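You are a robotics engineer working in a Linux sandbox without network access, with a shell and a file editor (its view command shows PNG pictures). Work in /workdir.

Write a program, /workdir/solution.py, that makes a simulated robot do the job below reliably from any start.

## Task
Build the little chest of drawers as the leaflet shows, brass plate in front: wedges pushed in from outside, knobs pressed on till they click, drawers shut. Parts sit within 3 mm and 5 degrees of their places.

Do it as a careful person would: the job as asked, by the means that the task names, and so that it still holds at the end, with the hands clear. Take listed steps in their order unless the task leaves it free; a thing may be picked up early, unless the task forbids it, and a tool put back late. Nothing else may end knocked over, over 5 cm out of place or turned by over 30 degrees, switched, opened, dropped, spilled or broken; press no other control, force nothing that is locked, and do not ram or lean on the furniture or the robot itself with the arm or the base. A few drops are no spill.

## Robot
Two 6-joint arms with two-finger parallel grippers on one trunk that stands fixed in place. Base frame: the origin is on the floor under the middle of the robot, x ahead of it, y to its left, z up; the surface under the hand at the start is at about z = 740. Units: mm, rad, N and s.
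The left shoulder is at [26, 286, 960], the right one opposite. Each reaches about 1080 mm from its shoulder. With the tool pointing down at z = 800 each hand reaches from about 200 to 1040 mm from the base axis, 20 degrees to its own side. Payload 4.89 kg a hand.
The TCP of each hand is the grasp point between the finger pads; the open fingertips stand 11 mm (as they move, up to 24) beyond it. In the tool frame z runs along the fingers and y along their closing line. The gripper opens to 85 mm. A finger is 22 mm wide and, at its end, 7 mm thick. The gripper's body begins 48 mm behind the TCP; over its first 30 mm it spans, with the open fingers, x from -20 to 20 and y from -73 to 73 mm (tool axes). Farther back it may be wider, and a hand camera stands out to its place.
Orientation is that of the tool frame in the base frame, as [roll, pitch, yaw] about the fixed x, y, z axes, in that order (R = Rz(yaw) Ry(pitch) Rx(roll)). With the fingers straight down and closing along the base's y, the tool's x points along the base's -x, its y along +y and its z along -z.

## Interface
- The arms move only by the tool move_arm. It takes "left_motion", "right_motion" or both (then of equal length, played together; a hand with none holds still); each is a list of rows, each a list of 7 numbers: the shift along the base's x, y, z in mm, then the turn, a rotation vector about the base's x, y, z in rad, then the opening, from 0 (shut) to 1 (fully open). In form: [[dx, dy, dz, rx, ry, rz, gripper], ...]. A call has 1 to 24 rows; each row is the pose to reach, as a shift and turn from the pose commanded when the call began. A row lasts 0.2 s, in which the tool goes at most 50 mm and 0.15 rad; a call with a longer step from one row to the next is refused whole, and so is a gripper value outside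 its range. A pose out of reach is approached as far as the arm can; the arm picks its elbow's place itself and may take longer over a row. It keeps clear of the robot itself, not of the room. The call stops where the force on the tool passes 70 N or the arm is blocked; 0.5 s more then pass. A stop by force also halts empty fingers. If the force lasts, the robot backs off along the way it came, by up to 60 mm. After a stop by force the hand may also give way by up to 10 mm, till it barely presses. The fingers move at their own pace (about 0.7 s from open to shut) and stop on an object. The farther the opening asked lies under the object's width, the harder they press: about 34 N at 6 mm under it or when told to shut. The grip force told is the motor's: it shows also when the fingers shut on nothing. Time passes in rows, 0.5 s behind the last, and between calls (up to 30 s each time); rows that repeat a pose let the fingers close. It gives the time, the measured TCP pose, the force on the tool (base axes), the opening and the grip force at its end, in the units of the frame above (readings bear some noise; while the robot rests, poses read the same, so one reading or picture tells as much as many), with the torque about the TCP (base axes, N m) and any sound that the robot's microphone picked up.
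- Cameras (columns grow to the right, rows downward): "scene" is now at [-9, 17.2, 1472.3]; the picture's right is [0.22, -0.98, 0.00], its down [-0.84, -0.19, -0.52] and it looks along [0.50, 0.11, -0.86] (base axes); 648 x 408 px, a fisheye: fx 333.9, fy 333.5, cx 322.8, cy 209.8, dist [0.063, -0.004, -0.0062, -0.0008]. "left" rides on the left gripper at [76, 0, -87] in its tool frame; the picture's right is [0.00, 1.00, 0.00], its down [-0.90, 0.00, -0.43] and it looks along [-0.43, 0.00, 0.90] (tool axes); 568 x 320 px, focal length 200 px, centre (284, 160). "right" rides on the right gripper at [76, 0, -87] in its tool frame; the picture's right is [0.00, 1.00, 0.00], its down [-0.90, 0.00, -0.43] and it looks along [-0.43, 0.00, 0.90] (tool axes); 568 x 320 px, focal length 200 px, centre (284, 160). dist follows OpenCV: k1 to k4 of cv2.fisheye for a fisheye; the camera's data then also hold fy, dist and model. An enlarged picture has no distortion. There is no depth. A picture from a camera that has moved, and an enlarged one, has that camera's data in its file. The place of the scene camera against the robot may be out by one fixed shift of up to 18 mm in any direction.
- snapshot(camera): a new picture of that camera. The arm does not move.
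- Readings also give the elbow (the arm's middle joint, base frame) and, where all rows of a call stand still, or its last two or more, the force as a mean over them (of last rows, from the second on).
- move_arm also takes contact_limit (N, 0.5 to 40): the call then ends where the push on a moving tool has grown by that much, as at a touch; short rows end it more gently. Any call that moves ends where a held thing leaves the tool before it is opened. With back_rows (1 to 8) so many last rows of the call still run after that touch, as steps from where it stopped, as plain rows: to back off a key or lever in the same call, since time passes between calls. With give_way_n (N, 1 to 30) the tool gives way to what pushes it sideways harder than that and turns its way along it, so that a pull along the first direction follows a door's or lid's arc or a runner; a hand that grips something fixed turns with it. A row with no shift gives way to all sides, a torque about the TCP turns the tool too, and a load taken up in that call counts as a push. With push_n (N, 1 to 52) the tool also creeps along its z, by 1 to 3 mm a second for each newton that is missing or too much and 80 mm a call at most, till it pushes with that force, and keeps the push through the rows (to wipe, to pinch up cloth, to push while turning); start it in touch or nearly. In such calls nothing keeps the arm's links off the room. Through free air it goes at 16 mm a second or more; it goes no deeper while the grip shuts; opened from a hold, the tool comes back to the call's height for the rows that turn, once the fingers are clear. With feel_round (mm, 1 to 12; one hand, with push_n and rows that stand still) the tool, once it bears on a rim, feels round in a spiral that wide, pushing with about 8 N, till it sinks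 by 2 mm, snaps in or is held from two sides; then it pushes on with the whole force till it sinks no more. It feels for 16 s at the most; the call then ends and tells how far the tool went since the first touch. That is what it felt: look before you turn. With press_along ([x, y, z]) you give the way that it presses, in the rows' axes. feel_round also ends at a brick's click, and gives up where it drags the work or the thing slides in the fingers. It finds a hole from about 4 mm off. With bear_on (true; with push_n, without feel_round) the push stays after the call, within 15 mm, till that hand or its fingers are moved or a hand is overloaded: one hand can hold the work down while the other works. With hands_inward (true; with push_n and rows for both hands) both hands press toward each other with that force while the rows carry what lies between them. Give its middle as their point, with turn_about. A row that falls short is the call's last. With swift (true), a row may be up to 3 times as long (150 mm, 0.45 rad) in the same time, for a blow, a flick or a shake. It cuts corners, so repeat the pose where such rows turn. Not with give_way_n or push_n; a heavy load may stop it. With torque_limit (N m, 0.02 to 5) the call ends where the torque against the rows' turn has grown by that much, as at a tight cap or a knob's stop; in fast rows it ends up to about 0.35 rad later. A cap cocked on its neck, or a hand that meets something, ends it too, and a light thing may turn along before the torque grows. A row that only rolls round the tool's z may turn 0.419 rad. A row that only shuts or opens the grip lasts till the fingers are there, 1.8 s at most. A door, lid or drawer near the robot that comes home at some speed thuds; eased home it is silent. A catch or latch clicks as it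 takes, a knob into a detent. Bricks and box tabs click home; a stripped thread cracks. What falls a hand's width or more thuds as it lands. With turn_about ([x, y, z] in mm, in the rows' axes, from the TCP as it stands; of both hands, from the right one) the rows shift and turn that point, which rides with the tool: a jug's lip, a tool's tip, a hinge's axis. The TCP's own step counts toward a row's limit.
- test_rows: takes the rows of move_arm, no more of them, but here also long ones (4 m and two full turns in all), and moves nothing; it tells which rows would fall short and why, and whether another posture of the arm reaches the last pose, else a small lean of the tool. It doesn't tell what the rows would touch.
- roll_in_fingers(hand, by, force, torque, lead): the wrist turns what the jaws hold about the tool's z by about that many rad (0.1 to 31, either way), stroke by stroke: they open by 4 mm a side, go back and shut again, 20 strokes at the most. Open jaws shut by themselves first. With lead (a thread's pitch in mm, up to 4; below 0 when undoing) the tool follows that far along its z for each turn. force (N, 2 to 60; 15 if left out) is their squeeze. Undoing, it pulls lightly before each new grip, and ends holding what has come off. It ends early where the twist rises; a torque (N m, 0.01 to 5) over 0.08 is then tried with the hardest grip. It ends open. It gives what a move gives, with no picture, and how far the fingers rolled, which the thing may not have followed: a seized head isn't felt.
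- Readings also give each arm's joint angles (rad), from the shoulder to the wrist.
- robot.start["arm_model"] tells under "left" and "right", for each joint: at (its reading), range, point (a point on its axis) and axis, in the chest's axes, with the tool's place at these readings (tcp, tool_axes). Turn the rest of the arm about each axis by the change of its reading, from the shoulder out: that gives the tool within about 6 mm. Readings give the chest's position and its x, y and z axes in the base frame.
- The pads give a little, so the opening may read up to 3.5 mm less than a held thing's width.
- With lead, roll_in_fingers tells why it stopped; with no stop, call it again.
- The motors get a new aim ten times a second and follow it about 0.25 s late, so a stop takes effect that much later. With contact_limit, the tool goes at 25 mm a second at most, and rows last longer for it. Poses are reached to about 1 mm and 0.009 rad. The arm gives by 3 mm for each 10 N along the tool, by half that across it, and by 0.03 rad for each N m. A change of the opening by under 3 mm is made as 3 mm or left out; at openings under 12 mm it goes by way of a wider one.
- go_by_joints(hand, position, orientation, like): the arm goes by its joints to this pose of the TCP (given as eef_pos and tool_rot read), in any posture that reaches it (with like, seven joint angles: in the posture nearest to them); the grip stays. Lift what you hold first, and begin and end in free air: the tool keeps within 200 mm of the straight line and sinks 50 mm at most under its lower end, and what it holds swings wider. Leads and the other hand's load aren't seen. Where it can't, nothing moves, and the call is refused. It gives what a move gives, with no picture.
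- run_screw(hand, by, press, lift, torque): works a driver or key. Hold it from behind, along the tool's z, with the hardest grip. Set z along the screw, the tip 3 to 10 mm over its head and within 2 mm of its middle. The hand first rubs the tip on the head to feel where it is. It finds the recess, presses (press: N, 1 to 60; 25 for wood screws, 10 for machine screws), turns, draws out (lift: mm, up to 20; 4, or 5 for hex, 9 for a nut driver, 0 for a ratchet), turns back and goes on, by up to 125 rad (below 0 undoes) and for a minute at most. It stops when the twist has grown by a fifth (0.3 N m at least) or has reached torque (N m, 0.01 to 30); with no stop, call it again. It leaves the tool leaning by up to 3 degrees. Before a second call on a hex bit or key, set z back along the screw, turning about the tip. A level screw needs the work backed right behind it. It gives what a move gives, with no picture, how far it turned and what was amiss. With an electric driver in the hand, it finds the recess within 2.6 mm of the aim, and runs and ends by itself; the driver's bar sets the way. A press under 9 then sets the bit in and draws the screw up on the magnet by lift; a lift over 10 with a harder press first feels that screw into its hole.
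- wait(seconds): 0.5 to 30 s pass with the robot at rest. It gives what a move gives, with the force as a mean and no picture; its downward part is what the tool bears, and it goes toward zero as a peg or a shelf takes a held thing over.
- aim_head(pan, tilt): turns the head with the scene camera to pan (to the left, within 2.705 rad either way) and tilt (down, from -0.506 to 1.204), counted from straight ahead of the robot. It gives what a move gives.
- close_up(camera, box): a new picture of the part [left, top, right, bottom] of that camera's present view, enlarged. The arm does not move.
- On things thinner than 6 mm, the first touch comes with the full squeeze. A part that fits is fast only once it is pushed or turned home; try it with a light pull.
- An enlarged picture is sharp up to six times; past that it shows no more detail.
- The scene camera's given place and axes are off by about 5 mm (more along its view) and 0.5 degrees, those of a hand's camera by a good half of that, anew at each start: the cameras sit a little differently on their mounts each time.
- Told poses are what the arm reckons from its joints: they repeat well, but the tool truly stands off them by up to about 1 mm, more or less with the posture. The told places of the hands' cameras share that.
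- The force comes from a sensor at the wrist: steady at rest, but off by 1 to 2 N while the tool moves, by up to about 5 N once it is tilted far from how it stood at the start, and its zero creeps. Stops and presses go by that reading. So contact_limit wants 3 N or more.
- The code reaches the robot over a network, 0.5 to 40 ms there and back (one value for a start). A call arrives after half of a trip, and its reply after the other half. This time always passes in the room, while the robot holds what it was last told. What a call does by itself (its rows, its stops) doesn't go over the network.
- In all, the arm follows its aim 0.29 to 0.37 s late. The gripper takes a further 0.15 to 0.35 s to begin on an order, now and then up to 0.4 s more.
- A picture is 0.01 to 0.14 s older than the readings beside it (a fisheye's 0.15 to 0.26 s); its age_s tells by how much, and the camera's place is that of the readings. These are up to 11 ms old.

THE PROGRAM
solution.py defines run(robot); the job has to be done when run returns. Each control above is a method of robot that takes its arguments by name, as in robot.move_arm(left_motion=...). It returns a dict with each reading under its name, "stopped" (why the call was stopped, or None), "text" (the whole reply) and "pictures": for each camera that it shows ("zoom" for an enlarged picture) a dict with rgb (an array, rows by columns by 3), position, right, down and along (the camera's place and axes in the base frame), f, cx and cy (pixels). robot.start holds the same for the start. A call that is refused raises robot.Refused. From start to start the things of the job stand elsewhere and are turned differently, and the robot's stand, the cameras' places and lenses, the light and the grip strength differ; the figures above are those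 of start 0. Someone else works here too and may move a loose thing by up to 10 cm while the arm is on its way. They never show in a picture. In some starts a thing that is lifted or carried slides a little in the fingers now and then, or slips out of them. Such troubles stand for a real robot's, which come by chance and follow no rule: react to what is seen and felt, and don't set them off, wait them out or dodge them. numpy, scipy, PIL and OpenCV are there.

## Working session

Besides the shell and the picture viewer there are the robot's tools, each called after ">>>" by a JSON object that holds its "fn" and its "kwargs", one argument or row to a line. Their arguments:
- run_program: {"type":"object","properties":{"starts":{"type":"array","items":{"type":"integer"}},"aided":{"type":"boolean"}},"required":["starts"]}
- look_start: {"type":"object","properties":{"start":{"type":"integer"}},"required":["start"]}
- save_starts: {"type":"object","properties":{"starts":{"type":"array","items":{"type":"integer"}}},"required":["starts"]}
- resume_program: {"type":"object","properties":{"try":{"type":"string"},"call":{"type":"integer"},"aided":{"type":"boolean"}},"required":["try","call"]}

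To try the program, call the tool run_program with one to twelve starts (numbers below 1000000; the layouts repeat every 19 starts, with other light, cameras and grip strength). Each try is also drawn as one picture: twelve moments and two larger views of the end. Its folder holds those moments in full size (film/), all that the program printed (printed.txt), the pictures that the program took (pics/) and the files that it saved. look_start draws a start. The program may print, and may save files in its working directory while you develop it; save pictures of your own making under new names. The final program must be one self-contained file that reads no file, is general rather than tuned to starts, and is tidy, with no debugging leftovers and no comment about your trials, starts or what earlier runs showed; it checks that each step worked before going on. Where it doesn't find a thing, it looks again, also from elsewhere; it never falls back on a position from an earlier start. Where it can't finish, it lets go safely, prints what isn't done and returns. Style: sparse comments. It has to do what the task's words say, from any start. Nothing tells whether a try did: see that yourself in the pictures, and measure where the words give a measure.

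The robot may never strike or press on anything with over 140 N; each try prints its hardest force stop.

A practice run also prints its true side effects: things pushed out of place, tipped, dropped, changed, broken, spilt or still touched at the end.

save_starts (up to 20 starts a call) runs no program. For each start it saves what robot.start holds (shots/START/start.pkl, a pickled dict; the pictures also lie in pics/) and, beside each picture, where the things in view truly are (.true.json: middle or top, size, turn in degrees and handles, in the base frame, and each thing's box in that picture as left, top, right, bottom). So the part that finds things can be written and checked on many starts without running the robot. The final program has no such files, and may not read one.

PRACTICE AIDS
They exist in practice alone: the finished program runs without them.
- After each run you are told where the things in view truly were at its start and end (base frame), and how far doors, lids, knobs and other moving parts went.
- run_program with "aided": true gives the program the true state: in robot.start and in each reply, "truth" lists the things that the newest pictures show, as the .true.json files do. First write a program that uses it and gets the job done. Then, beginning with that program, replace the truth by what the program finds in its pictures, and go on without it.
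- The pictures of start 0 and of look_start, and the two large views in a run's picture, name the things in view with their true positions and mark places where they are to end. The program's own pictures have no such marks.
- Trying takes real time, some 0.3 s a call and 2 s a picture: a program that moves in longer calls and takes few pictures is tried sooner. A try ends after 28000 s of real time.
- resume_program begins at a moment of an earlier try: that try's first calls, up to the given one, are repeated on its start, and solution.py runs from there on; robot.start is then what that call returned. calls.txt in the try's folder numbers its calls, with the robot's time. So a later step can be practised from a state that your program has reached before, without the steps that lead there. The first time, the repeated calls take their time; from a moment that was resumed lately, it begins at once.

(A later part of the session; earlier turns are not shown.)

```bash
cd /workdir; cp -r src src_v11; cat src/i_crew.py
```

```text
# ---------------------------------------------------------------- the crew

TROUBLES = Failed, ValueError, cv2.error


def swollen(thing, margin):
    """Corners of the thing's box, grown sideways."""
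    corners = place(thing.pose, thing.shape.corners)
    return (corners[:, None] + box(both(margin), both(margin), (0,))).reshape(-1, 3)


def nudges(frame, way, size=1.1):
    """Small shifts across a way that is given in the frame's axes, the first of them none."""
    steps = np.array([(0, 0), (0, 1), (0, -1), (1, 0), (-1, 0), (1, 1), (-1, -1), (1, -1), (-1, 1)])
    return [shift(*step) for step in size * steps @ frame[:3, :3].T[np.abs(way) < 0.5]]


class Crew:
    """Both hands and the head: getting about, looking and handling."""

    def __init__(self, robot):
        self.link = Link(robot)
        self.head = Head(self.link)
        self.hands = [Hand(self.link, name) for name in ('left', 'right')]
        self.scene = Scene()
        self.lost_at, self.streak, self.slid = None, 0, set()

    @property
    def chest(self):
        if not self.scene.all('plinth'):
            raise Failed('the plinth is not to be seen')
        return self.scene.all('plinth')[0]

    def other(self, hand):
        return self.hands[hand is self.hands[0]]

    def forget(self, thing):
        self.scene.things.remove(thing)
        self.lost_at = thing.middle
        return Failed(f'the {thing.kind} is not where it was')

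    # ---- getting about

    def room(self, hand, *without):
        return Room(hand, self.scene.table, self.scene.besides(*without), self.other(hand).balls())

    def room_beside(self, hand, passing):
        """The room that is left for the hand while the other one passes through the poses."""
        other = self.other(hand)
        busy = np.vstack([Posture(other.shoulder, pose).balls(other.width + 10) for pose in passing + [other.pose]])
        held = [(other.thing.shape, other.pose @ other.grip)] if other.thing else []
        return Room(hand, self.scene.table, self.scene.besides() + held, busy)

    def travel(self, hand, pose, opening=None):
        """Takes the hand to the pose; the fingers close before they set out, or open once they are there."""
        if opening is not None and opening < hand.opening:
            hand.set_fingers(opening)
        hand.follow(self.room(hand).path(hand.aim, pose, hand.body, hand.load) + [pose])
        if opening is not None and opening > hand.opening:
            hand.set_fingers(opening)

    def park(self, hand):
        if gap_between(hand.pose, hand.berth)[0] > 10:
            self.travel(hand, hand.berth)

    def make_way(self, hand):
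        try:
            self.park(self.other(hand))
        except Failed:
            self.park(hand)
            self.park(self.other(hand))

    def park_both(self):
        self.make_way(self.hands[0])
        self.park(self.hands[0])

    # ---- looking

    def overview(self):
        """Brings what is known up to date from the head's camera."""
        self.park_both()
        head, scene, known = self.head, self.scene, list(self.scene.things)
        view = head.look()
        if scene.table is None:
            rough = Scene(Table(view))
            rough.find_leaflet(view)
            for pose in rough.search(view, 'plinth', rise=15):
                fit = Fit([view], SHAPES['plinth'], pose, leeway((30, 30, 30), (0, 0, 2)), search=False)
                head.rise = TABLE + 18 - fit.pose[2, 3]
            scene.table = Table(head.amend(head.error))
        scene.review(view)
        scene.discover(view)
        for thing in scene.things:
            if thing not in known:
                thing.pixel = view.project(thing.middle)
        for thing in known:
            if thing not in scene.things:
                head.anchors.pop(thing, None)
                self.lost_at = thing.middle
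        show('overview', view, scene.besides())
        note('missing', {k: scene.missing(k) for k in scene.wanted if scene.missing(k)}, 'gone', [t.kind for t in known if t not in scene.things])
        head.learn(scene.things)

    def viewpoint(self, hand, point, heading, tilt, distance):
        """A free tool pose near the one wished for from which the camera sees the point."""
        room = self.room(hand)
        for farther, lean, aside in itertools.product((0, 50), (tilt, tilt - 15, tilt + 15), (0, 20, -20, 45, -45)):
            tool = pointing(heading + aside, lean)
            sight = place(tool @ turn(Y, -17), Z)
            tool = shift(*(point - (distance + farther) * sight - place(tool, hand.mount[:3, 3]))) @ tool
            if room.gap(tool, hand.body) > 15 and Posture(hand.shoulder, tool).strain() < 2:
                return tool
        return None

    def visit(self, point, tilt, distance, heading=None):
        """Takes an empty hand to look at the point; returns that hand, or None."""
        for hand in sorted(self.hands, key=lambda hand: np.linalg.norm(point - hand.shoulder)):
            if not hand.thing:
                self.make_way(hand)
                towards = heading_of(point - hand.shoulder) if heading is None else heading
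                tool = self.viewpoint(hand, point, towards, tilt, distance)
                if tool is not None:
                    with contextlib.suppress(Failed):
                        self.travel(hand, tool)
                        return hand
        return None

    def confirm(self, thing):
        """Keeps a thing that the head has found only if a hand sees it too."""
        hand = self.visit(thing.middle, 5, 240 + thing.shape.radius)
        if hand is None:
            self.scene.things.remove(thing)
        else:
            with contextlib.suppress(Failed):
                self.inspect(hand, thing)

    def size_up(self, thing):
        """Looks at a large part from three sides, since it may lean on others, and keeps it as it is found."""
        views = []
        for heading in (-25, -115, 65):
            hand = self.visit(thing.middle, 5, 240 + thing.shape.radius, heading + 25 * self.streak)
            if hand:
                views.append(hand.look(thing.middle + box(*[both(thing.shape.radius + 15)] * 3)))
        pose = self.scene.search_askew(views, thing) if len(views) > 1 else None
        for k, view in enumerate(views): show(f'size up {k}', view, [(thing.shape, thing.pose if pose is None else pose)])
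        if pose is not None:
            thing.pose, thing.pixel, thing.sure = pose, None, True
            self.scene.things += [] if thing in self.scene.things else [thing]

    def hunt(self):
        """Looks with the hands' cameras for what is missing, first round where something was lost."""
        scene, spots = self.scene, box(np.arange(300, 1000, 170), np.arange(-510, 600, 170), (TABLE,))
        hints = [self.lost_at, *(block.middle for block in scene.all('knob block') if scene.missing('knob')), (600, 0)]
        centre = next(np.r_[hint[:2], TABLE] for hint in hints if hint is not None)
        spots = sorted(spots[scene.table.margin(spots) > -30], key=lambda spot: np.linalg.norm(spot - centre))
        first, strays = [(centre, heading + 25 * self.streak) for heading in (-25, -115, 65)], []
        for spot, heading in first + [(spot, None) for spot in spots]:
            if not any(scene.missing(kind) > 0 for kind in COLOUR if kind != 'leaflet'):
                return
            hand = self.visit(spot, 5, 300, heading)
            if hand:
                view = hand.look(spot + box(both(115), both(115), (0,)))
                scene.discover(view, close=True)
                show('hunt', view, scene.besides())
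                for kind in LARGE:
                    stray = scene.missing(kind) > 0 and scene.stray(view, kind)
                    if stray and all(np.linalg.norm(stray.middle - other.middle) > 50 for other in strays):
                        strays.append(stray)
                        self.size_up(stray)

    def calibrate(self, hand):
        """Finds how the hand's camera sits on its mount, from several views of the plinth."""
        self.make_way(hand)
        chest, sightings = self.chest, []
        for aside, tilt, distance in ((0, 5, 290), (-95, 15, 230), (0, 30, 220), (95, 15, 230)):
            tool = self.viewpoint(hand, chest.middle, heading_of(chest.middle - hand.shoulder) + aside, tilt, distance)
            if tool is None:
                continue
            self.travel(hand, tool)
            slack = 10 if self.head.anchors else 28
            view = hand.look(swollen(chest, slack + 5))
            fit = Fit([view], chest.shape, chest.pose, leeway((slack, slack, 10), (1, 1, 3)), self.scene.besides(chest))
            show('calibrate', view, [(chest.shape, fit.pose)])
            if self.scene.sureness(view, chest, fit) < 0.5:
                raise self.forget(chest)
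            if not chest.sure:
                chest.pose, chest.sure = shift(*(fit.pose - chest.pose)[:2, 3]) @ chest.pose, True
                self.head.learn(self.scene.things)
            sightings.append((view, fit))
        if len(sightings) < 2:
            raise Failed(f'the {hand.name} hand cannot get a view of the plinth')
        lens, pose, discord = calibrated(sightings, [2.5, 2.5, 5, 0.005, 0.005, 0.005], TABLE + 18)
        note('lens', hand.name, len(sightings), step_between(LEVEL, lens) * [1, 1, 1, 57, 57, 57], pose[:3, 3], discord)
        if discord > 8:
            raise self.forget(chest)
        hand.lens, chest.pose = lens, pose
        self.head.learn(self.scene.things)
        self.scene.table = Table(self.head.view)

    def inspect(self, hand, thing):
        """Takes the poses of the thing and its neighbours from the hand's camera."""
        slack = 7 if self.head.anchors or thing.sure else 26
        view = hand.look(swollen(thing, slack + 23))
        spread = leeway((slack, slack, 1.5), (0.3, 0.3, 0 if thing.spins else 8))
        fits = [Fit([view], thing.shape, pose, spread, self.scene.besides(thing)) for pose in thing.rockings()]
        merits = [self.scene.sureness(view, thing, fit) * (1 - 0.1 * k) for k, fit in enumerate(fits)]
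        fit = fits[np.argmax(merits)]
        note('  inspect', thing.kind, np.array(merits), fit.count, step_between(thing.pose, fit.pose) * [1, 1, 1, 57, 57, 57])
        if max(merits) < 0.4:
            trouble = self.forget(thing)
            self.scene.mirages += [] if thing.sure else [thing]
            if thing.shape.radius < 30:
                self.scene.discover(view, close=True)
            show('lost ' + thing.kind, view, self.scene.besides() + [(thing.shape, thing.pose)])
            raise trouble
        self.scene.move(thing, fit.pose)
        thing.sure = True
        self.head.learn(self.scene.things)
        self.scene.touch_up(view, thing)
        show('inspect ' + thing.kind, view, self.scene.besides())

    def watch(self, hand, passing, thing, rank=0):
        """Takes the hand to where its camera best adds to what the other one sees of a part."""
        worker, room, chest = self.other(hand), self.room_beside(hand, passing), self.chest
        shape, pose = thing.shape, worker.pose @ worker.grip if worker.thing else thing.pose
        point, options = place(pose, shape.middle) - 0.3 * shape.radius * Z, []
        own = edge_slopes(worker.imagined(worker.pose), shape, pose, self.scene.besides(thing))
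        if thing.kind == 'knob':
            own = np.vstack([own, np.r_[0, 0, 0, 100 * pose[:3, 2]]])  # its spin is of no account
        leans = (10, 10), (30, 5), (45, 0)
        for heading, (tilt, above), distance in itertools.product(range(0, 360, 20), leans, (230, 310)):
            tool = pointing(heading, tilt)
            sight = place(tool @ turn(Y, -25 - above), Z)
            tool = shift(*(point - distance * sight - place(tool, hand.mount[:3, 3]))) @ tool
            strain = Posture(hand.shoulder, tool).strain()
            if strain < 2.5 and room.gap(tool, gripper(SPAN, SPAN)) > 18:
                view = hand.imagined(tool, SPAN)
                view.blockers.append((worker.body, worker.pose, 0.0))
                part = edge_slopes(view, shape, pose, self.scene.besides(thing))
                base = edge_slopes(view, SHAPES['plinth'], chest.pose, self.scene.besides(chest, thing) + [(shape, pose)])
                if len(part) >= 35:
                    doubt = np.log([doubt_left(np.vstack([own, part])), doubt_left(base)]) @ (0.5, 0.25)
                    options.append((doubt + 0.15 * strain, tool))
        note('  watch', len(options), np.array(sorted(option[0] for option in options)[:3]))
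        tools = [tool for _, tool in sorted(options, key=lambda option: option[0])[:7]]
        for tool in np.roll(tools, -rank, axis=0):
            with contextlib.suppress(Failed):
                return self.travel(hand, tool, SPAN)
        self.park(hand)

    def sees_chest(self, hand):
        """Whether the hand's camera sees enough of the chest past the part that it holds."""
        chest, part = self.chest, (hand.thing.shape, hand.pose @ hand.grip)
        return len(edge_slopes(hand.imagined(hand.pose), chest.shape, chest.pose, [part])) > 150

    def measure(self, hand, thing, slot, shifts, turns, frame, slips=((), ())):
        """Takes the poses of a part and of the chest from the hands' pictures; tells whether the other hand saw the part.

        Either of the two may have made one of its slips."""
        chest, views = self.chest, {}
        near, around = place(chest.pose @ slot, thing.shape.corners), place(chest.pose, chest.shape.points)
        points = np.vstack([place(thing.pose, thing.shape.corners), near, around[cdist(around, near).min(1) < 45]])
        for k, eye in enumerate((hand, self.other(hand))):
            view = eye.imagined(eye.pose)
            in_sight = view.shows(points).mean() > 0.6 and np.linalg.norm(view.eye - thing.middle) < 400
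            if k == 0 or in_sight and eye.way_out is None:
                views[k] = eye.look(points)
                views[k].blockers.append((self.other(eye).body, self.other(eye).pose, 0.0))
        pair, rest, fits = (thing, chest), self.scene.besides(thing, chest), {}
        guesses, lever = [thing.pose, chest.pose], (thing.pose - frame)[:3, 3]
        wide = leeway(np.maximum(shifts, 3), np.maximum(turns, 1), frame, lever), leeway((14, 14, 3), (0.5, 0.5, 4))
        for i in (1, 0):
            found = self.scene.pinpoint(views, pair[i], rest + [(pair[1 - i].shape, pair[1 - i].pose)], slips[i], wide[i])
            if not found:
                for k in views: show(f'lost {pair[i].kind} {k}', views[k], [(one.shape, one.pose) for one in pair])
                raise Failed(f'the {pair[i].kind} is not to be seen')
            for k, fit in found.items():
                fits[k, i], pair[i].pose = fit, fit.pose
        spreads = [leeway(shifts, turns, frame, lever), leeway((14, 14, 1), (0.2, 0.2, 4))]
        poses = reconciled(views, fits, guesses, spreads)
        for k, i in fits:
            others = rest + [(pair[1 - i].shape, poses[k, 1 - i])]
            fits[k, i] = Fit([views[k]], pair[i].shape, poses[k, i], CLOSE, others, search=False)
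        poses = reconciled(views, fits, guesses, spreads)
        thing.pose, chest.pose, chest.pixel, chest.sure = poses[0, 0], poses[0, 1], None, True
        note('  measure', (step_between(guesses[0], thing.pose) * [1, 1, 1, 57, 57, 57]).round(1), step_between(guesses[1], chest.pose)[:3].round(1), step_between(poses[0, 0], poses[1, 0])[:3].round(1))
        for k in views: show(f'{thing.kind} {k}', views[k], [(pair[i].shape, poses[k, i]) for i in (0, 1)])
        return (1, 0) in fits

    def examine(self, hand, slot, shoves=()):
        """Measures how the fingers hold their part, which takes the other hand's view; tells whether that showed it."""
        self.link.rest()
        thing, pinch, slack = hand.thing, hand.pose @ shift(z=16), 9 + 4 * min(self.streak, 2)
        slips = [shift(z=-12)] + [pinch @ turn(Y, angle) @ inv(pinch) for angle in (*both(14), *both(28))]
        for starts in ((slips, shoves), ((), ()), ((), ())):
            before = thing.pose = hand.pose @ hand.grip
            seen = self.measure(hand, thing, slot, (slack, 1, slack), (0.8, 8, 0.8), pinch, starts)
            if not seen:
                thing.pose = before
            hand.grip = inv(hand.pose) @ thing.pose
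            if np.all(np.array(gap_between(before, thing.pose)) < 4):
                break
        return seen

    # ---- handling

    def grasp(self, plan):
        hand, thing, hold = plan.hand, plan.thing, plan.hold
        note('take', thing.kind, hand.name, plan.cost, thing.pose[:3, 3])
        tool = thing.pose @ plan.alike @ plan.grip
        self.make_way(hand)
        self.scene.snags.append(tool)  # till the grip has worked
        hand.mishaps[thing.kind] += 1
        self.travel(hand, backed(tool, HOVER), hold.opening)
        hand.mishaps[thing.kind] -= 1
        self.inspect(hand, thing)
        tool = thing.pose @ plan.alike @ plan.grip
        if self.room(hand).body_gap(hold.body, tool) < 0.3:
            raise Failed(f'the fingers have no room at the {thing.kind}')
        hand.hold, hand.way_out, thing.pixel = hold, backed(tool, HOVER), None
        hand.settle(backed(tool, 22), 0.6)
        hand.glide(hand.corrected(tool), pace=5, contact_limit=6)
        note('  at grasp', step_between(tool, hand.pose)[:3], hand.reading('ft_force'))
        arrived = gap_between(hand.pose, tool)[0] < 2.5
        if arrived:
            hand.set_fingers(max(hold.width - 7, 0))  # shutting on nothing would drive the fingertips into the table
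        note('  width', hand.width, hand.reading('ft_force'))
        if not (arrived and hand.holds() and -4.5 < hand.width - hold.width < 3.5):
            hand.set_fingers(hold.opening)
            hand.mishaps[thing.kind] += 1
            raise self.forget(thing)
        self.scene.snags.pop()
        hand.grip = shift(*place(inv(hand.pose), tool[:3, 3]) * (1, 0, 1)) @ inv(plan.grip)
        hand.thing, hand.source, hand.way_out, hand.opening = thing, thing.pose @ plan.alike, None, 0
        self.scene.remove(thing)

    def take(self, plan):
        self.grasp(plan)
        plan.hand.glide(raised(plan.hand.aim, 30), pace=10)

    def let_go(self, hand):
        thing, thing.pose = hand.thing, hand.pose @ hand.grip
        hand.thing, hand.way_out = None, backed(hand.aim, HOVER)
        self.scene.add(thing)
        hand.set_fingers(hand.hold.opening)
        hand.withdraw()

    def set_down(self, hand, pose, anyhow=False):
        """Lowers the held thing to the pose and lets it go; only if told to anyhow where it touches down too soon."""
        thing, tool = hand.thing, pose @ inv(hand.grip)
        self.make_way(hand)
        self.travel(hand, raised(tool, 25))
        hand.way_out, tries = hand.aim, nudges(pose, Z) if self.scene.in_seat(thing.kind, pose) else [LEVEL]
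        if not hand.feel_in(raised(tool, 25), raised(tool, -2), 6, tries, 6.5) and not anyhow:
            raise Failed(f'something lies under the {thing.kind}')
        note('  down', (hand.pose @ hand.grip)[2, 3] - pose[2, 3], hand.reading('ft_force'))
        self.let_go(hand)
        thing.pose = pose
        self.inspect(hand, thing)

    def bring(self, plan, pose):
        """Carries a thing to the pose; the rack or the block is slid there, once at most, with what stands in it."""
        hand, thing = plan.hand, plan.thing
        if thing.kind not in SEATS:
            self.take(plan)
            return self.set_down(hand, pose)
        riders = {part: inv(thing.pose) @ part.pose for part in self.scene.riders(thing)}
        self.grasp(plan)
        self.slid.add(thing.kind)
        try:
            hand.follow(straight(hand.aim, pose @ inv(hand.grip), 4, 2), contact_limit=15)
            note('  dragged', step_between(pose, hand.pose @ hand.grip) * [1, 1, 1, 57, 57, 57], hand.reading('ft_force'))
        finally:
            self.let_go(hand)
            for part, seat in riders.items():
                part.pose, part.pixel = thing.pose @ seat, None
        self.inspect(hand, thing)

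    def carry(self, thing, poses):
        plan = grasp_plan(self.scene, self.hands, [thing], poses)
        if plan is None:
            raise Failed(f'there is no way to move the {thing.kind}')
        self.bring(plan, poses[plan.goal])

    def free_spots(self, thing, site):
        """A few spots on the table with room round them, clear of the chest's site and within reach of both hands.

        A panel is taken up again at once, so it may also lie in front of the chest or where only one hand reaches."""
        panel = thing.kind in IN_RACK
        spots = box(np.arange(330, 950 if panel else 800, 15), np.arange(-400, 400, 15), (TABLE,))
        spots = spots[self.scene.table.margin(spots) > thing.shape.radius + 20]
        taken = self.scene.besides(thing) + [(SHAPES['cover'], site @ shift(y=y)) for y in (0, 0 if panel else -110)]
        points = np.vstack([place(pose, shape.cloud[::8]) for shape, pose in taken] + [self.scene.clutter(self.head.view)])
        room = cdist(spots[:, :2], points[:, :2]).min(1) - thing.shape.radius
        reach = np.max([np.linalg.norm((spots - hand.shoulder)[:, :2], axis=1) for hand in self.hands], axis=0)
        cost = 4 * np.exp(-room / 30) + np.exp((reach - 860) / 50) + 0.002 * np.linalg.norm(spots - thing.middle, axis=1)
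        chosen = []
        for i in np.argsort(cost):
            if room[i] > 8 and len(chosen) < 2 + panel and all(np.linalg.norm(spots[i] - spot) > 90 for spot in chosen):
                chosen.append(spots[i])
        if not chosen:
            raise Failed(f'there is no room for the {thing.kind}')
        return chosen

    def laid_out(self, thing, rest, level=TABLE):
        """Poses of the thing, turned so, at free spots and with all headings."""
        return [shift(*spot[:2]) @ turn(Z, heading) @ resting(thing.shape, rest, level)
                for spot in self.free_spots(thing, self.chest.pose) for heading in range(0, 360, 30)]

    def halts(self, thing):
        """A fallen panel may be stood in the rack again on its way, to be taken anew from above."""
        return self.scene.seats(thing.kind) if thing.kind in IN_RACK else []

    def other_poses(self, thing):
        """Lists of poses to which the thing might be brought, the easiest list first."""
        middle = shift(*thing.middle[:2])
        if thing.kind not in SEATS:
            leans = thing.kind in LARGE and np.abs(thing.pose[2, :3]).max() < 0.9997
            rests = [thing.pose] * (not leans) + RESTS.get(thing.kind, [LEVEL])[:3]
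            lists = [self.halts(thing)] if self.halts(thing) else []
            with contextlib.suppress(Failed):
                lists += [self.laid_out(thing, rest) for rest in rests]
            return lists
        room = Room(None, None, self.scene.besides(thing, *self.scene.riders(thing)))
        steps = [np.zeros(3)] + [place(turn(Z, heading), 41 * X) for heading in range(0, 360, 45)]
        poses = [shift(*step) @ middle @ turn(Z, angle) @ inv(middle) @ thing.pose
                 for step in steps for angle in (0, -12, 12, -22, 22)]
        poses = [pose for pose in poses[1:] if self.scene.table.margin(place(pose, thing.shape.corners)).min() > 5
                 and all(room.body_gap(thing.shape, raised(one, 6), 6) > 4 for one in straight(thing.pose, pose, 12))]
        return [poses] if poses and thing.kind not in self.slid else []

    def rearrange(self, mover, cost_of, limit):
        """Brings the mover to where the cost is lowest, if that and the move stay under the limit; tells whether it did."""
        home = mover.pose
        if grasp_plan(self.scene, self.hands, [mover], [home]) is None:
            return False
        for poses in self.other_poses(mover):
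            costs = []
            for pose in poses:
                self.scene.move(mover, pose)
                costs.append(cost_of())
            self.scene.move(mover, home)
            plan = grasp_plan(self.scene, self.hands, [mover], poses, goal_costs=costs)
            note('  rearrange', mover.kind, limit, min(costs), plan and plan.cost)
            if plan and plan.cost < limit:
                self.bring(plan, poses[plan.goal])
                return True
            if plan:
                break
        return False

    def ease(self, thing, judge, limit):
        """Moves the thing, the rack that it stands in, or what crowds it, for a plan cheaper than the limit."""
        def cost_of_plan(halts=()):
            plan = judge([thing]) or halts and grasp_plan(self.scene, self.hands, [thing], halts)
            return plan.cost if plan else np.inf

        def crowding():
            return 8 * np.exp(block.shape.depth(place(inv(block.pose) @ thing.pose, thing.shape.cloud)).max() / 15)

        if thing.spins and thing.pose[2, 2] < 0:
            # No grip turns a knob from its head onto its side, so it is set down at a slant and tips over.
            self.carry(thing, self.laid_out(thing, turn(X, 115), TABLE + 5))
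            return True
        for holder in self.scene.things:
            if thing in self.scene.riders(holder):
                return self.rearrange(holder, cost_of_plan, limit)
        for block in self.scene.all('knob block'):
            if crowding() > 4 and self.rearrange(block, crowding, limit):
                return True
        if self.rearrange(thing, functools.partial(cost_of_plan, self.halts(thing)), limit):
            return True
        for other in list(self.scene.things):
            near = np.linalg.norm(other.middle - thing.middle) < thing.shape.radius + other.shape.radius + 40
            if limit == np.inf and near and other is not thing and other.kind in LOOSE:
                self.scene.things.remove(other)
                in_the_way = cost_of_plan() < limit
                self.scene.things.append(other)
                if in_the_way and self.rearrange(other, cost_of_plan, limit):
                    return True
        return False

    def eased_plan(self, things, judge):
        """The judge's plan for one of the things, after up to two moves that make it easier."""
        for moves in range(3):
            plan = judge(things)
            limit = plan.cost - 1 if plan else np.inf
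            if limit < 4.5 or moves == 2 or not any(self.ease(thing, judge, limit) for thing in things):
                return plan

    def steady(self, hand, passing):
        """Holds the chest down by its handle, clear of the other hand's poses; tells whether there was room for that."""
        top, room, options = self.chest.pose @ shift(z=HEIGHT + 34), self.room_beside(hand, passing), []
        for heading, tilt, spin in itertools.product(range(0, 360, 30), (0, 20, 35, 48), range(0, 360, 90)):
            tool = pointing(heading, tilt) @ turn(Z, spin)
            tips = place(tool, box(both(11), both(7), (fingertip(0),)))
            tool = shift(*top[:3, 3] - tips[tips[:, 2] < tips[:, 2].min() + 0.1].mean(0)) @ tool
            posture = Posture(hand.shoulder, tool)
            if posture.possible:
                crowding = 8 * np.exp(-ball_gap(posture.balls(0), room.other_arm) / 25)
                options.append((posture.strain() + (tilt / 30) ** 2 + crowding, tool))
        options.sort(key=lambda option: option[0])
        free = (tool for _, tool in options if room.gap(raised(tool, 8), gripper(0, 0)) > 6)
        for tool in itertools.islice(free, 6):
            try:
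                self.travel(hand, raised(tool, 18), 0)
            except Failed:
                continue
            hand.way_out = raised(tool, 30)
            hand.glide(raised(tool, -8), pace=4, contact_limit=6)
            if hand.pose[2, 3] < tool[2, 3] - 6:
                raise Failed('the fingers did not meet the handle')
            hand.follow([hand.aim] * 12, push_n=32, press_along=[0.0, 0.0, -1.0], bear_on=True)
            note('  steady', step_between(tool, hand.pose)[:3], hand.reading('ft_force'), Posture(hand.shoulder, tool).tilt)
            return True
        note('  NO STEADY')
        return False
```

```bash
cd /workdir; cat src/j_job.py; cat dev/mkstress.py dev/stress.py
```

```text
# ---------------------------------------------------------------- the job

class Job(Crew):
    def __init__(self, robot):
        super().__init__(robot)
        self.steps, self.sited, self.courier, self.misses = list(PLACES), False, None, 0

    def site_plinth(self):
        """Stands the plinth where both hands can work at its front."""
        site, in_the_way = best_site(self.scene, self.hands)
        note('site at', site[:3, 3], heading_of(site[:3, 0]))
        for thing in in_the_way:
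            thing.stays = True
            self.carry(thing, [shift(*(self.free_spots(thing, site)[0] - thing.middle)[:2]) @ thing.pose])
        self.carry(self.chest, [site])
        self.sited = self.chest

    def offset(self, thing, slot):
        """Shift and turn of the thing from the slot, in the chest's axes."""
        return step_between(slot, inv(self.chest.pose) @ thing.pose)

    def shortfall(self, thing, slot, way):
        """How far the thing has yet to go along the way; endless if it is not in line with the slot."""
        offset = self.offset(thing, slot)
        in_line = np.linalg.norm(np.cross(offset[:3], way)) < 3 and np.linalg.norm(offset[3:]) < rad(5)
        return -offset[:3] @ way if in_line and offset[:3] @ way < 3 else np.inf

    def fetch(self, kind, slot, way):
        """Takes up a part so that it can go into the slot; returns the hand."""
        fitting, direction = FITTINGS[kind], self.chest.pose[:3, :3] @ way
        goals = [shift(*-direction * fitting.short) @ self.chest.pose @ slot @ alike for alike in ALIKE[kind]]

        def judge(things):
            return grasp_plan(self.scene, self.hands, things, goals, direction, fitting.lean, fitting.run - fitting.short)

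        if not self.scene.all(kind):
            raise Failed(f'no {kind} is to be seen')
        # A knob that lies is the hardest to hold, so it goes first, to the lower drawers, where the fingers have most room.
        lower_knob = kind == 'knob' and slot[2, 3] < SHELF_LEVEL
        lying = [thing for thing in self.scene.all(kind) if lower_knob and thing.pose[2, 2] < 0.9]
        plan = lying and self.eased_plan(lying, judge) or self.eased_plan(self.scene.all(kind), judge)
        if plan is None:
            for thing in self.scene.all(kind):
                self.forget(thing)  # it may not lie as it seemed to
            raise Failed(f'there is no way to take the {kind}')
        change = ALIKE[kind][plan.goal]
        self.take(plan._replace(grip=change @ plan.grip, alike=plan.alike @ inv(change)))
        return plan.hand

    def sighted_hole(self, hand, slot, tool):
        """The held knob's slot as its hole shows it, from just under or over the tool pose; the drawers have play."""
        room, guess = self.room(hand), self.chest.pose @ slot
        for pose in (raised(tool, height) for height in (-12, 0, 30)):
            knob = [(hand.thing.shape, pose @ hand.grip)]
            if room.gap(pose, hand.body) > 4 and len(edge_slopes(hand.imagined(pose), HOLE_RIM, guess, knob)) > 42:
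                hand.settle(pose, 1.0, contact_limit=10)
                view = hand.look(place(guess, HOLE_RIM.points))
                fit = Fit([view], HOLE_RIM, guess, leeway((4, 0, 3), (0, 0, 0), self.chest.pose), knob)
                note('  hole', step_between(tool, pose)[2], fit.count, fit.match, (inv(self.chest.pose) @ fit.pose - slot)[:3, 3])
                show('hole', view, [(HOLE_RIM, fit.pose)])
                if fit.match > 0.6:
                    return inv(self.chest.pose) @ fit.pose
        return slot

    def insert(self, hand, slot, way):
        """Leads the held part into the chest as far as the fingers can, and lets it go; a knob only once it has clicked."""
        thing, helper = hand.thing, self.other(hand)
        fitting, level, knob = FITTINGS[thing.kind], not way[2], thing.kind == 'knob'

        def tool(short):
            return self.chest.pose @ shift(*(Z * fitting.play - way * short)) @ slot @ inv(hand.grip)

        away = fitting.run + (18 if level else 25)
        self.make_way(hand)
        self.travel(hand, tool(away))
        for attempt in range(4):
            passing = [tool(away), tool(fitting.short), backed(tool(fitting.short), HOVER)]
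            for rank in range(0, 6, 2):
                self.watch(helper, passing, thing, rank + 3 * (attempt // 2) + self.streak)
                if self.examine(hand, slot):
                    break
            room, direction = self.room(hand), self.chest.pose[:3, :3] @ way
            short = next((short for short in np.linspace(fitting.short, fitting.short * 1.3, 4)
                          if room.body_gap(hand.hold.body, tool(short), 1) > 0), None)
            if short is None:
                self.courier = None
                raise Failed(f'the {thing.kind} has shifted too far in the fingers')
            held = level and (attempt > 0 or knob) and self.steady(helper, passing)
            if held and self.sees_chest(hand):
                self.examine(hand, slot)  # the chest creeps as it is pressed down
            if knob:
                slot = self.sighted_hole(hand, slot, tool(away))
            tries = np.roll(nudges(self.chest.pose, way, 1.7 if knob else 1.1), min(1 - self.misses, 0), axis=0)
            tries = tries[:1 + 4 * min(self.misses, 2) * (held or not level)]
            hand.way_out, clicks = tool(away), self.link.clicks
            inside = max(fitting.inside, short) if level else fitting.inside
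            entered = hand.feel_in(tool(fitting.run + 3), tool(inside), fitting.force, tries, 2.0 if knob else 3.5)
            note('  entered', attempt, entered, short, step_between(tool(inside), hand.pose)[:3] @ self.chest.pose[:3, :3], hand.reading('ft_force'))
            if entered and knob:
                hand.press(direction, FIRM + 3 * min(self.misses, 2), 12)
            if self.link.clicks > clicks if knob else entered and inside < 0:
                self.let_go(hand)
                return helper.withdraw()
            helper.withdraw()
            if entered and not knob:
                if held:
                    self.watch(helper, passing, thing)
                self.examine(hand, slot, [shift(*direction * (fitting.run - inside))] * level)
                corners = thing.shape.corners
                out = (place(self.chest.pose @ slot, corners) - place(thing.pose, corners)) @ direction
                note('  seen', self.offset(thing, slot) * [1, 1, 1, 57, 57, 57], out.min(), out.max(), inside)
                if (out.mean() if level else out.max()) < inside + 4:
                    rest = max(out.mean() - short, 0) if level else out.max() + 1.5
                    hand.glide(shift(*direction * rest) @ hand.aim, pace=4, contact_limit=fitting.force)
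                    return self.let_go(hand)
            hand.withdraw()
            self.misses += 1
        raise Failed(f'the {thing.kind} does not go in')

    def push_home(self, hand, thing, slot, way, force):
        """Pushes a part the rest of its way with the shut fingertips; returns the hand that did it."""
        face = place(slot, FACES[thing.kind]) + 14 * Z * (thing.kind == 'drawer' and slot[2, 3] < 1)
        out, direction = self.shortfall(thing, slot, way), self.chest.pose[:3, :3] @ way

        def tool(short, tilt, spin):
            tips = self.chest.pose @ shift(*face - short * way) @ pointing(heading_of(way), tilt)
            return tips @ shift(11, 0, -fingertip(0)) @ turn(Z, spin)

        first = self.hands[int(way[0] < 0)] if way[0] else hand
        for pusher, alone in ((first, first is not hand), (first, True), (self.other(first), True)):
            if alone:
                self.make_way(pusher)
            room, helper = self.room(pusher, thing), self.other(pusher)
            for stance in itertools.product((10, 3, 18) if thing.kind == 'wedge' else (42, 35, 50, 28), (0, 180)):
                start, end = tool(out + 12, *stance), tool(-0.8, *stance)
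                if not (room.clears(start, gripper(0, 0)) and room.clears(tool(3, *stance), gripper(0, 0))):
                    continue
                self.travel(pusher, start, 0)
                pusher.way_out = backed(shift(*-6 * direction) @ end, HOVER)
                if force and self.steady(helper, [start, end, pusher.way_out]):
                    pusher.glide(pusher.corrected(tool(3, *stance)), pace=4, contact_limit=8)
                    pusher.press(direction, force, 12)
                else:
                    pusher.glide(pusher.corrected(end), pace=4, contact_limit=8)
                note('  pushed', stance, step_between(end, pusher.pose)[:3] @ self.chest.pose[:3, :3], pusher.reading('ft_force'))
                pusher.way_out, thing.pose = backed(shift(*-6 * direction) @ pusher.aim, HOVER), self.chest.pose @ slot
                pusher.withdraw()
                helper.withdraw()
                return pusher
        raise Failed(f'there is no room to push the {thing.kind}')

    def seat(self, hand, thing, slot, way, clicks):
        """Checks, by its click or by sight, that a part is home; one that goes in sideways is pushed till it is."""
        kind = thing.kind
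        for pushes in range(4):
            if kind == 'knob' and self.link.clicks > clicks:
                return
            if pushes or kind == 'knob':
                self.watch(self.other(hand), [], thing)
            frame = shift(*(thing.pose - self.chest.pose)[:3, 3]) @ self.chest.pose
            self.measure(hand, thing, slot, 1.5 + 5 * np.abs(way), (2, 2, 2), frame)
            out = self.shortfall(thing, slot, way)
            note('  sits', self.offset(thing, slot) * [1, 1, 1, 57, 57, 57])
            pressed = pushes > 0 or kind not in ('wedge', 'knob')
            if pressed and out < (2.2 if pushes < 2 and not way[2] else 3):
                return
            if way[2] or out > FITTINGS[kind].run or pushes == 3:
                break
            firm = kind in ('wedge', 'knob') or pushes > 0 and out > 4
            hand = self.push_home(hand, thing, slot, way, firm * (FIRM + 6 * (pushes + (kind == 'knob'))))
        raise Failed(f'the {kind} does not sit in its place')

    def lodged(self, kind, slot, way):
        """The part that is known to be in the slot, or on its way into it."""
        deep = 3 if way[2] else FITTINGS[kind].run - 2
        return next((thing for thing in self.scene.all(kind) if self.shortfall(thing, slot, way) < deep), None)

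    def visit_slot(self, kind, slot, way):
        point = place(self.chest.pose @ slot, SHAPES[kind].middle)
        if way[2]:
            return self.visit(point, 25, 250, heading_of(self.chest.pose[:3, 1]) + (0, 40, -40)[self.streak % 3])
        direction = self.chest.pose[:3, :3] @ way
        heading = heading_of(direction) + (0, 25, -25)[self.streak % 3]
        return self.visit(point - 0.5 * FITTINGS[kind].run * direction, 35, 230, heading)

    def look_in_chest(self, kind, slot, way):
        """Looks for a missing part all along its way in."""
        hand, chest, scene = self.visit_slot(kind, slot, way), self.chest, self.scene
        if hand is None:
            raise Failed(f'no hand can look for the {kind} in the chest')
        view, found = hand.look(swollen(chest, 40)), []
        fit = Fit([view], chest.shape, chest.pose, leeway((14, 14, 2), (0.3, 0.3, 4)), scene.besides(chest))
        if scene.sureness(view, chest, fit) < 0.4:
            raise Failed('the chest is not to be seen')
        chest.pose = fit.pose
        for short in range(0, FITTINGS[kind].run + 1, 10):
            thing = Thing(kind, chest.pose @ shift(*-short * way) @ slot)
            fit = Fit([view], thing.shape, thing.pose, leeway(2 + 5 * np.abs(way), (3, 3, 3), chest.pose), scene.besides())
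            found.append((scene.sureness(view, thing, fit) * (fit.count > 25), fit.pose))
        sureness, pose = max(found, key=lambda one: one[0])
        note('  in chest', kind, np.array([one[0] for one in found]))
        if sureness > 0.5:
            scene.things.append(Thing(kind, pose))
        show('in chest', view, scene.besides())

    def mount(self, kind, slot, way):
        thing, clicks = self.lodged(kind, slot, way), self.link.clicks
        if thing and not self.courier:
            hand = self.visit_slot(kind, slot, way)
            if hand is None:
                raise Failed(f'no hand can get a view of the {kind}')
            self.watch(self.other(hand), [], thing)
        else:
            hand = self.courier = self.courier or self.fetch(kind, slot, way)
            thing = hand.thing
            self.insert(hand, slot, way)
            self.courier = None
        try:
            self.seat(hand, thing, slot, way, clicks)
        except TROUBLES:
            self.forget(thing)
            raise
        self.scene.build_in(thing, slot)

    def back_out(self, hand):
        if hand.thing:
            self.link.call('wait', seconds=1.0)
        if hand.thing and not hand.holds():
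            self.scene.wanted[hand.thing.kind] += 1
            hand.thing, self.lost_at = None, place(hand.pose @ hand.grip, hand.thing.shape.middle)
        if self.courier is hand and not hand.thing:
            self.courier = None
        hand.withdraw()

    def put_back(self, hand):
        """Sets a held part down where it came from or, if it now sits wrongly in the fingers for that, at a free spot."""
        thing = hand.thing
        if not thing:
            return
        hand.mishaps[thing.kind] += 1
        self.make_way(hand)
        room, rests = self.room(hand), [hand.source, *RESTS.get(thing.kind, [])[:1], hand.pose @ hand.grip]
        for pose in itertools.chain([hand.source], (pose for rest in rests for pose in self.laid_out(thing, rest))):
            lowest = place(pose @ inv(hand.grip), hand.hold.body.corners)[:, 2].min()
            pose = raised(pose, max(TABLE - lowest, 0))
            tool = pose @ inv(hand.grip)
            if room.body_gap(hand.body, tool, 1) > -1 and room.reaches(raised(tool, 25)):
                return self.set_down(hand, pose, anyhow=True)
        raise Failed(f'there is no place to put the {thing.kind} down')

    def take_stock(self):
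        """Finds out where everything is, at the start and after a setback."""
        for hand in self.hands:
            self.back_out(hand)
        known = list(self.scene.things)
        self.overview()
        if self.scene.all('plinth'):
            for hand in self.hands:
                if hand.lens is None:
                    self.calibrate(hand)
        for thing in list(self.scene.things):
            easily_mistaken = thing.shape.radius < 30 and not self.scene.in_seat(thing.kind, thing.pose)
            if thing.kind != 'leaflet' and not thing.sure and (easily_mistaken or self.sited and thing not in known):
                self.confirm(thing)
        if self.sited and self.scene.all('plinth') and self.scene.missing(self.steps[0][0]) > 0:
            self.look_in_chest(*self.steps[0])
        self.hunt()
        for thing in self.scene.things:
            loose = self.sited and not self.scene.in_seat(thing.kind, thing.pose) and thing is not self.lodged(*self.steps[0])
            if loose and thing.kind in LARGE and thing not in known:
                self.size_up(thing)
        if self.streak % 3 == 0:
            self.courier = None
        for hand in self.hands:
            if hand is not self.courier:
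                self.put_back(hand)
        for hand in self.hands:
            if hand.lens is None:
                self.calibrate(hand)
        bare = len(self.steps) == len(PLACES)
        if bare and self.sited is not self.chest and not self.courier and not self.lodged(*self.steps[0]):
            self.site_plinth()

    def finish(self):
        """Leaves the hands empty and clear of everything."""
        for action, hand in itertools.product((self.back_out, self.put_back, self.put_back, self.park), self.hands):
            with contextlib.suppress(*TROUBLES):
                action(hand)

    def build(self):
        setbacks = 0
        while self.steps and self.streak < 8 and setbacks < 25:
            try:
                if self.streak or not self.sited:
                    self.take_stock()
                checkpoint(self)
                self.mount(*self.steps[0])
                self.steps, self.streak, self.misses = self.steps[1:], 0, 0
            except TROUBLES as trouble:
                print('Setback:', trouble)
                trace(self, trouble)
                self.streak, setbacks = self.streak + 1, setbacks + 1
        self.finish()
        print('Not done: ' + ', '.join(kind for kind, _, _ in self.steps) if self.steps else 'The chest is built.')


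def run(robot):
    Job(robot).build()
import subprocess,sys
subprocess.run(['python3','/workdir/dev/build.py']+sys.argv[3:])
open('/workdir/solution.py','a').write(open('/workdir/dev/stress.py').read()+f"KINDS, LAST = {sys.argv[1]}, {sys.argv[2]}\n")


DICE = np.random.default_rng()
DROPPED = set()
JOB = []
_travel, _mount = Crew.travel, Job.mount


def dropping_travel(self, hand, pose, opening=None):
    step = len(PLACES) - len(self.steps)
    if not (hand.thing and sys._getframe(1).f_code.co_name == 'insert' and step not in DROPPED and DICE.random() < KINDS.get(hand.thing.kind, 0)):
        if hand.thing and sys._getframe(1).f_code.co_name == 'insert':
            DROPPED.add(step)
        return _travel(self, hand, pose, opening)
    DROPPED.add(step)
    poses = self.room(hand).path(hand.aim, pose, hand.body, hand.load)
    k = min(int(DICE.integers(0, 8)), max(len(poses) - 4, 0))
    part = poses[:k + 4]
    rows = [[*map(float, step_between(hand.aim, p)), 0.0 if i < k else min((hand.width + 12) / SPAN, 1.0)] for i, p in enumerate(part)]
    note('DROP', hand.thing.kind, 'row', k, 'from', (part[min(k + 1, len(part) - 1)] @ hand.grip)[:3, 3].round())
    self.link.call('move_arm', **{f'{hand.name}_motion': rows})
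    hand.aim, thing, hand.thing = hand.pose, hand.thing, None
    self.link.call('wait', seconds=0.6)
    hand.set_fingers(0)
    hand.thing = thing
    raise Failed(f'the {thing.kind} slipped out of the {hand.name} hand')


def stopping_mount(self, *args):
    _mount(self, *args)
    if len(PLACES) - len(self.steps) == LAST:
        self.steps = self.steps[:1]


Crew.travel, Job.mount = dropping_travel, stopping_mount
```

```bash
cd /workdir; cat dev/build.py; ls runs | tail -12; ls runs/036_start6 | head -30; ls runs/036_start12 | head -30; python3 dev/mkstress.py "{}" 2 036_start6 273; tail -5 solution.py
```

```text
import glob,sys,re
files=sorted(glob.glob('/workdir/src/*.py'))
final=sys.argv[1:]==['final']
text=''.join(open(f).read() for f in files if not (final and f.endswith('a_dev.py')))
if final:
    text=re.sub(r'^ *(for k in views: )?(note|show|heard|truly|count_call|checkpoint|trace)\(.*\n','',text,flags=re.M)
elif len(sys.argv)>1:
    text=text.replace('    Job(robot).build()',f"    load_job('/workdir/runs/{sys.argv[1]}/state{sys.argv[2]}.pkl', robot).build()")
open('/workdir/solution.py','w').write(text)
compile(text,'solution.py','exec')
035_start17
035_start4
035_start6
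035_start9
036_start1
036_start12
036_start15
036_start18
036_start3
036_start4
036_start6
036_start9
calls.txt
film
film.png
log.txt
pics
printed.txt
seen
solution.py
state113.pkl
state141.pkl
state190.pkl
state235.pkl
state273.pkl
state296.pkl
state320.pkl
state344.pkl
state368.pkl
state391.pkl
state415.pkl
state59.pkl
calls.txt
film
film.png
log.txt
pics
printed.txt
seen
solution.py
state110.pkl
state135.pkl
state189.pkl
state218.pkl
state254.pkl
state274.pkl
state295.pkl
state316.pkl
state337.pkl
state359.pkl
state381.pkl
state62.pkl
        self.steps = self.steps[:1]


Crew.travel, Job.mount = dropping_travel, stopping_mount
KINDS, LAST = {}, 2
```

>>> {"fn": "resume_program", "kwargs": {
  "try": "036_start6",
  "call": 273,
  "aided": true
}}

```text
start 6: the program ran to its end; ended at 633 s after 94 calls; force stops 0; side effects: none; picture: runs/037_start6/film.png
truly, at the start (base frame, mm): chest plinth middle [730.0, -6.0, 749.0], turned -42.0 degrees; left chest side middle [936.0, 132.0, 813.0], turned -128.0 degrees; right chest side middle [862.0, 38.0, 813.0], turned -128.0 degrees; chest partition middle [899.0, 85.0, 796.0], turned -128.0 degrees; chest backboard middle [963.0, 34.0, 789.0], turned -128.0 degrees; chest shelf middle [361.0, -207.0, 744.0], turned -155.0 degrees; chest shelf middle [434.0, -329.0, 744.0], turned -133.0 degrees; chest cover board middle [777.0, 223.0, 757.0], turned -127.0 degrees; tusk wedge middle [691.0, -283.0, 747.0], turned -126.0 degrees; tusk wedge middle [560.0, -260.0, 747.0], turned 96.0 degrees; small drawer middle [567.0, -57.0, 758.0], turned -128.0 degrees; small drawer middle [444.0, -66.0, 758.0], turned -152.0 degrees; small drawer middle [649.0, -155.0, 758.0], turned -104.0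 degrees; small drawer middle [486.0, -193.0, 758.0], turned -131.0 degrees; drawer knob middle [531.0, -341.0, 763.0], turned -138.0 degrees; drawer knob middle [557.0, -369.0, 763.0], turned -138.0 degrees
truly, at the end (base frame, mm): chest plinth middle [692.0, 20.0, 749.0], turned -70.0 degrees; left chest side middle [670.0, 80.0, 809.0], turned -70.0 degrees; right chest side middle [714.0, -40.0, 809.0], turned -71.0 degrees; chest partition middle [687.0, 18.0, 792.0], turned 110.0 degrees; chest backboard middle [963.0, 34.0, 789.0], turned -128.0 degrees; chest shelf middle [361.0, -207.0, 744.0], turned -155.0 degrees; chest shelf middle [434.0, -329.0, 744.0], turned -133.0 degrees; chest cover board middle [777.0, 223.0, 757.0], turned -127.0 degrees; tusk wedge middle [691.0, -283.0, 747.0], turned -126.0 degrees; tusk wedge middle [560.0, -260.0, 747.0], turned 96.0 degrees; small drawer middle [567.0, -57.0, 758.0], turned -128.0 degrees; small drawer middle [444.0, -66.0, 758.0], turned -152.0 degrees; small drawer middle [649.0, -155.0, 758.0], turned -104.0 degrees; small drawer middle [486.0, -193.0, 758.0], turned -131.0 degrees; drawer knob middle [531.0, -341.0, 763.0], turned -138.0 degrees; drawer knob middle [557.0, -369.0, 763.0], turned -138.0 degrees
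The chest is built.
```

```bash
cd /workdir; cut -c1-200 runs/037_start6/log.txt | grep -v "inspect\|watch\|measure" | head -60
```

```text
      TRUE [692.0, 20.0, 749.0] -70.0 left s[-63.9, -0.2, 51.0] right [63.9, 0.2, 51.0]
      TRUE [692.0, 20.0, 749.0] -70.0 left s[-63.9, -0.2, 51.0] right [63.9, 0.2, 51.0]
      TRUE [692.0, 20.0, 749.0] -70.0 left s[-63.9, -0.2, 51.0] right [63.9, 0.2, 51.0]
      TRUE [692.0, 20.0, 749.0] -70.0 left s[-63.9, -0.2, 51.0] right [63.9, 0.2, 51.0]
missing {} gone []
== call 280 clock 477.1 real 1132 cpu 5: partition
  rearrange partition inf 0.98 None
  rearrange partition inf 11.03 16.81
take partition right 16.81 [846.52  49.34 777.18]
      TRUE [692.0, 20.0, 749.0] -70.0 left s[-63.9, -0.2, 51.0] right [63.9, 0.2, 51.0]
  at grasp [-0.65 -0.23  0.22] [ 0.2  0.5 -0.1]
  width 80.5 [-0.3  0.4  2.2]
   feel [-0.06 -0.2   3.33] [0.4 0.6 1. ]
  down 1.13 [0.4 0.6 1. ]
      TRUE [692.0, 20.0, 749.0] -70.0 left s[-63.9, -0.2, 51.0] right [63.9, 0.2, 51.0]
  rearrange partition inf 0.98 12.15
take partition left 12.15 [ 814.55 -145.37  746.96]
      TRUE [692.0, 20.0, 749.0] -70.0 left s[-63.9, -0.2, 51.0] right [63.9, 0.2, 51.0]
  at grasp [-0.06  0.05 -0.64] [ 0.2 -0.9  0.8]
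  width 80.5 [ 0.1 -1.   0.8]
   feel [ 0.2  -0.15 14.49] [0.4 0.1 1.9]
   feel [ 0.34 -0.06 14.39] [0.3 0.3 2. ]
   feel [-0.14  0.17 14.39] [0.2 0.  2.2]
   feel [-0.01 -0.09  1.49] [0.1 0.8 3.4]
  down -0.43 [0.1 0.8 3.4]
      TRUE [692.0, 20.0, 749.0] -70.0 left s[-63.9, -0.2, 51.0] right [63.9, 0.2, 51.0]
take partition left 0.98 [898.67  85.45 761.93]
      TRUE [692.0, 20.0, 749.0] -70.0 left s[-63.9, -0.2, 51.0] right [63.9, 0.2, 51.0]
  at grasp [ 0.33 -0.35 -0.15] [ 0.5 -0.3  0.9]
  width 12.1 [ 0.8 -0.1  0.6]
      TRUE [692.0, 20.0, 749.0] -70.0 left s[-63.9, -0.2, 51.0] right [63.9, 0.2, 51.0] partit[1.1, -5.7, 73.0]
      TRUE [692.0, 20.0, 749.0] -70.0 left s[-63.9, -0.2, 51.0] right [63.9, 0.2, 51.0] partit[1.1, -5.7, 73.0]
   fit plinth [0.73 0.77] [0.73 0.77] [0.73 0.77]
   fit partition [0.86 0.74] [0.86 0.74] [0.87 0.74]
   feel [ 0.35 -0.17  1.02] [0.5 0.2 4. ]
  entered 0 True 0.0 [0.28 0.27 1.02] [0.5 0.2 4. ]
      TRUE [692.0, 20.0, 749.0] -70.0 left s[-63.9, -0.2, 51.0] right [63.9, 0.2, 51.0] partit[0.2, -5.4, 34.0]
      TRUE [692.0, 20.0, 749.0] -70.0 left s[-63.9, -0.2, 51.0] right [63.9, 0.2, 51.0] partit[0.2, -5.4, 34.0]
   fit plinth [0.7  0.74] [0.7  0.74] [0.7  0.74]
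   fit partition [0.88 0.84] [0.88 0.84] [0.88 0.85]
  sits [-0.04  0.4  -0.19  0.13  0.11 -0.07]
```

View /workdir/runs/037_start6/film.png

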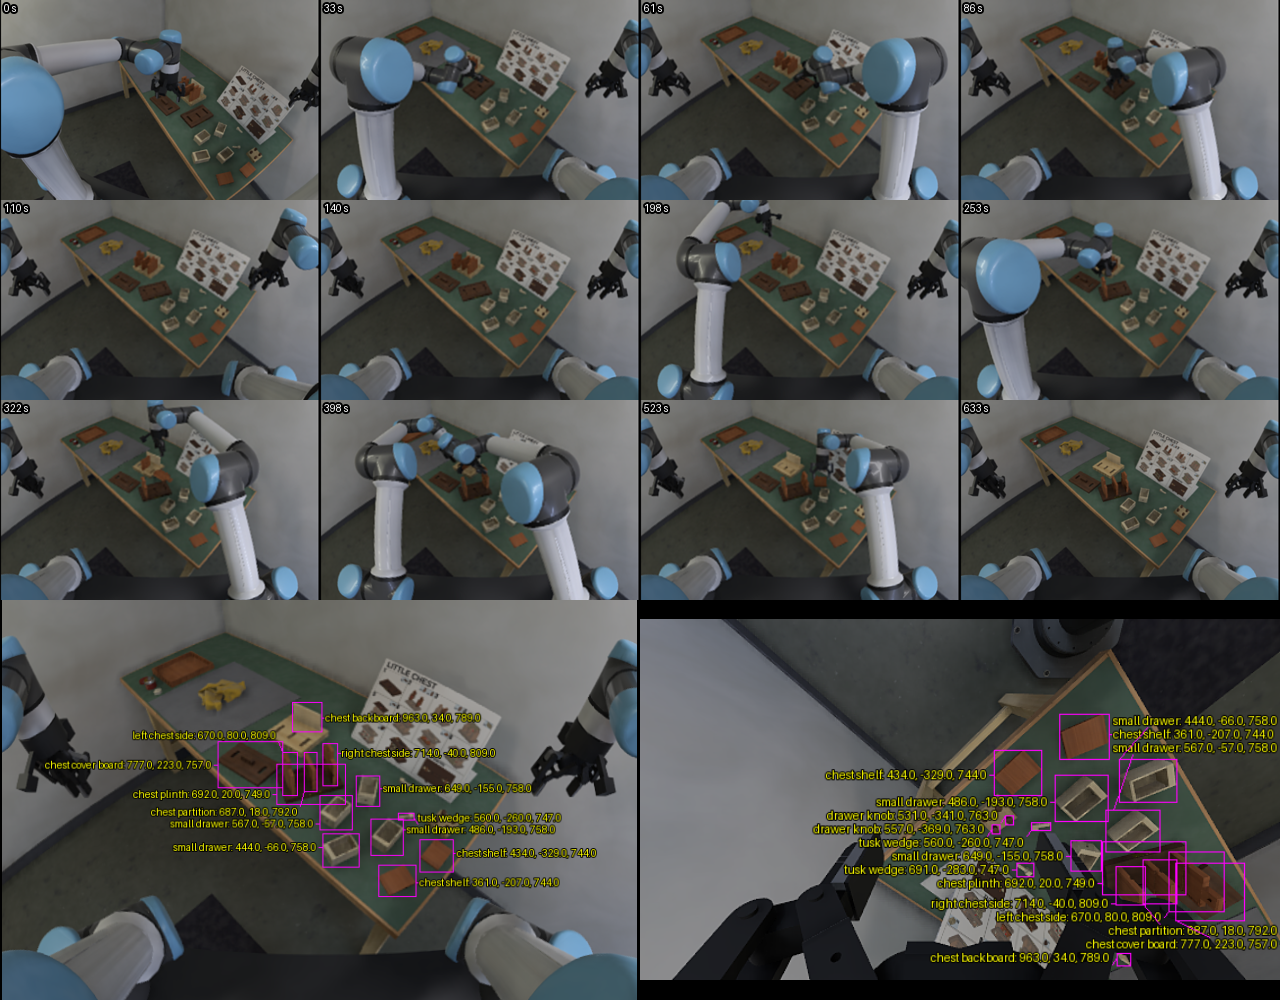

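```bash
cd /workdir; grep -n "^LARGE\|^LOOSE\|^IN_RACK" src/*; python3 dev/mkstress.py "{'shelf': .45, 'drawer': .35, 'cover': .6, 'wedge': .25, 'knob': .15, 'left side': .15, 'right side': .15, 'partition': .15}" 99; tail -2 solution.py; nproc
```

```text
src/c_parts.py:64:IN_RACK = {'left side': shift(-60), 'right side': shift(60), 'partition': shift(), 'back': shift(0, 82, -12)}
src/c_parts.py:80:LOOSE = 'cover', 'wedge', 'shelf', 'drawer'
src/c_parts.py:81:LARGE = *IN_RACK, 'cover', 'shelf', 'drawer'
Crew.travel, Job.mount = dropping_travel, stopping_mount
KINDS, LAST = {'shelf': .45, 'drawer': .35, 'cover': .6, 'wedge': .25, 'knob': .15, 'left side': .15, 'right side': .15, 'partition': .15}, 99
2
```

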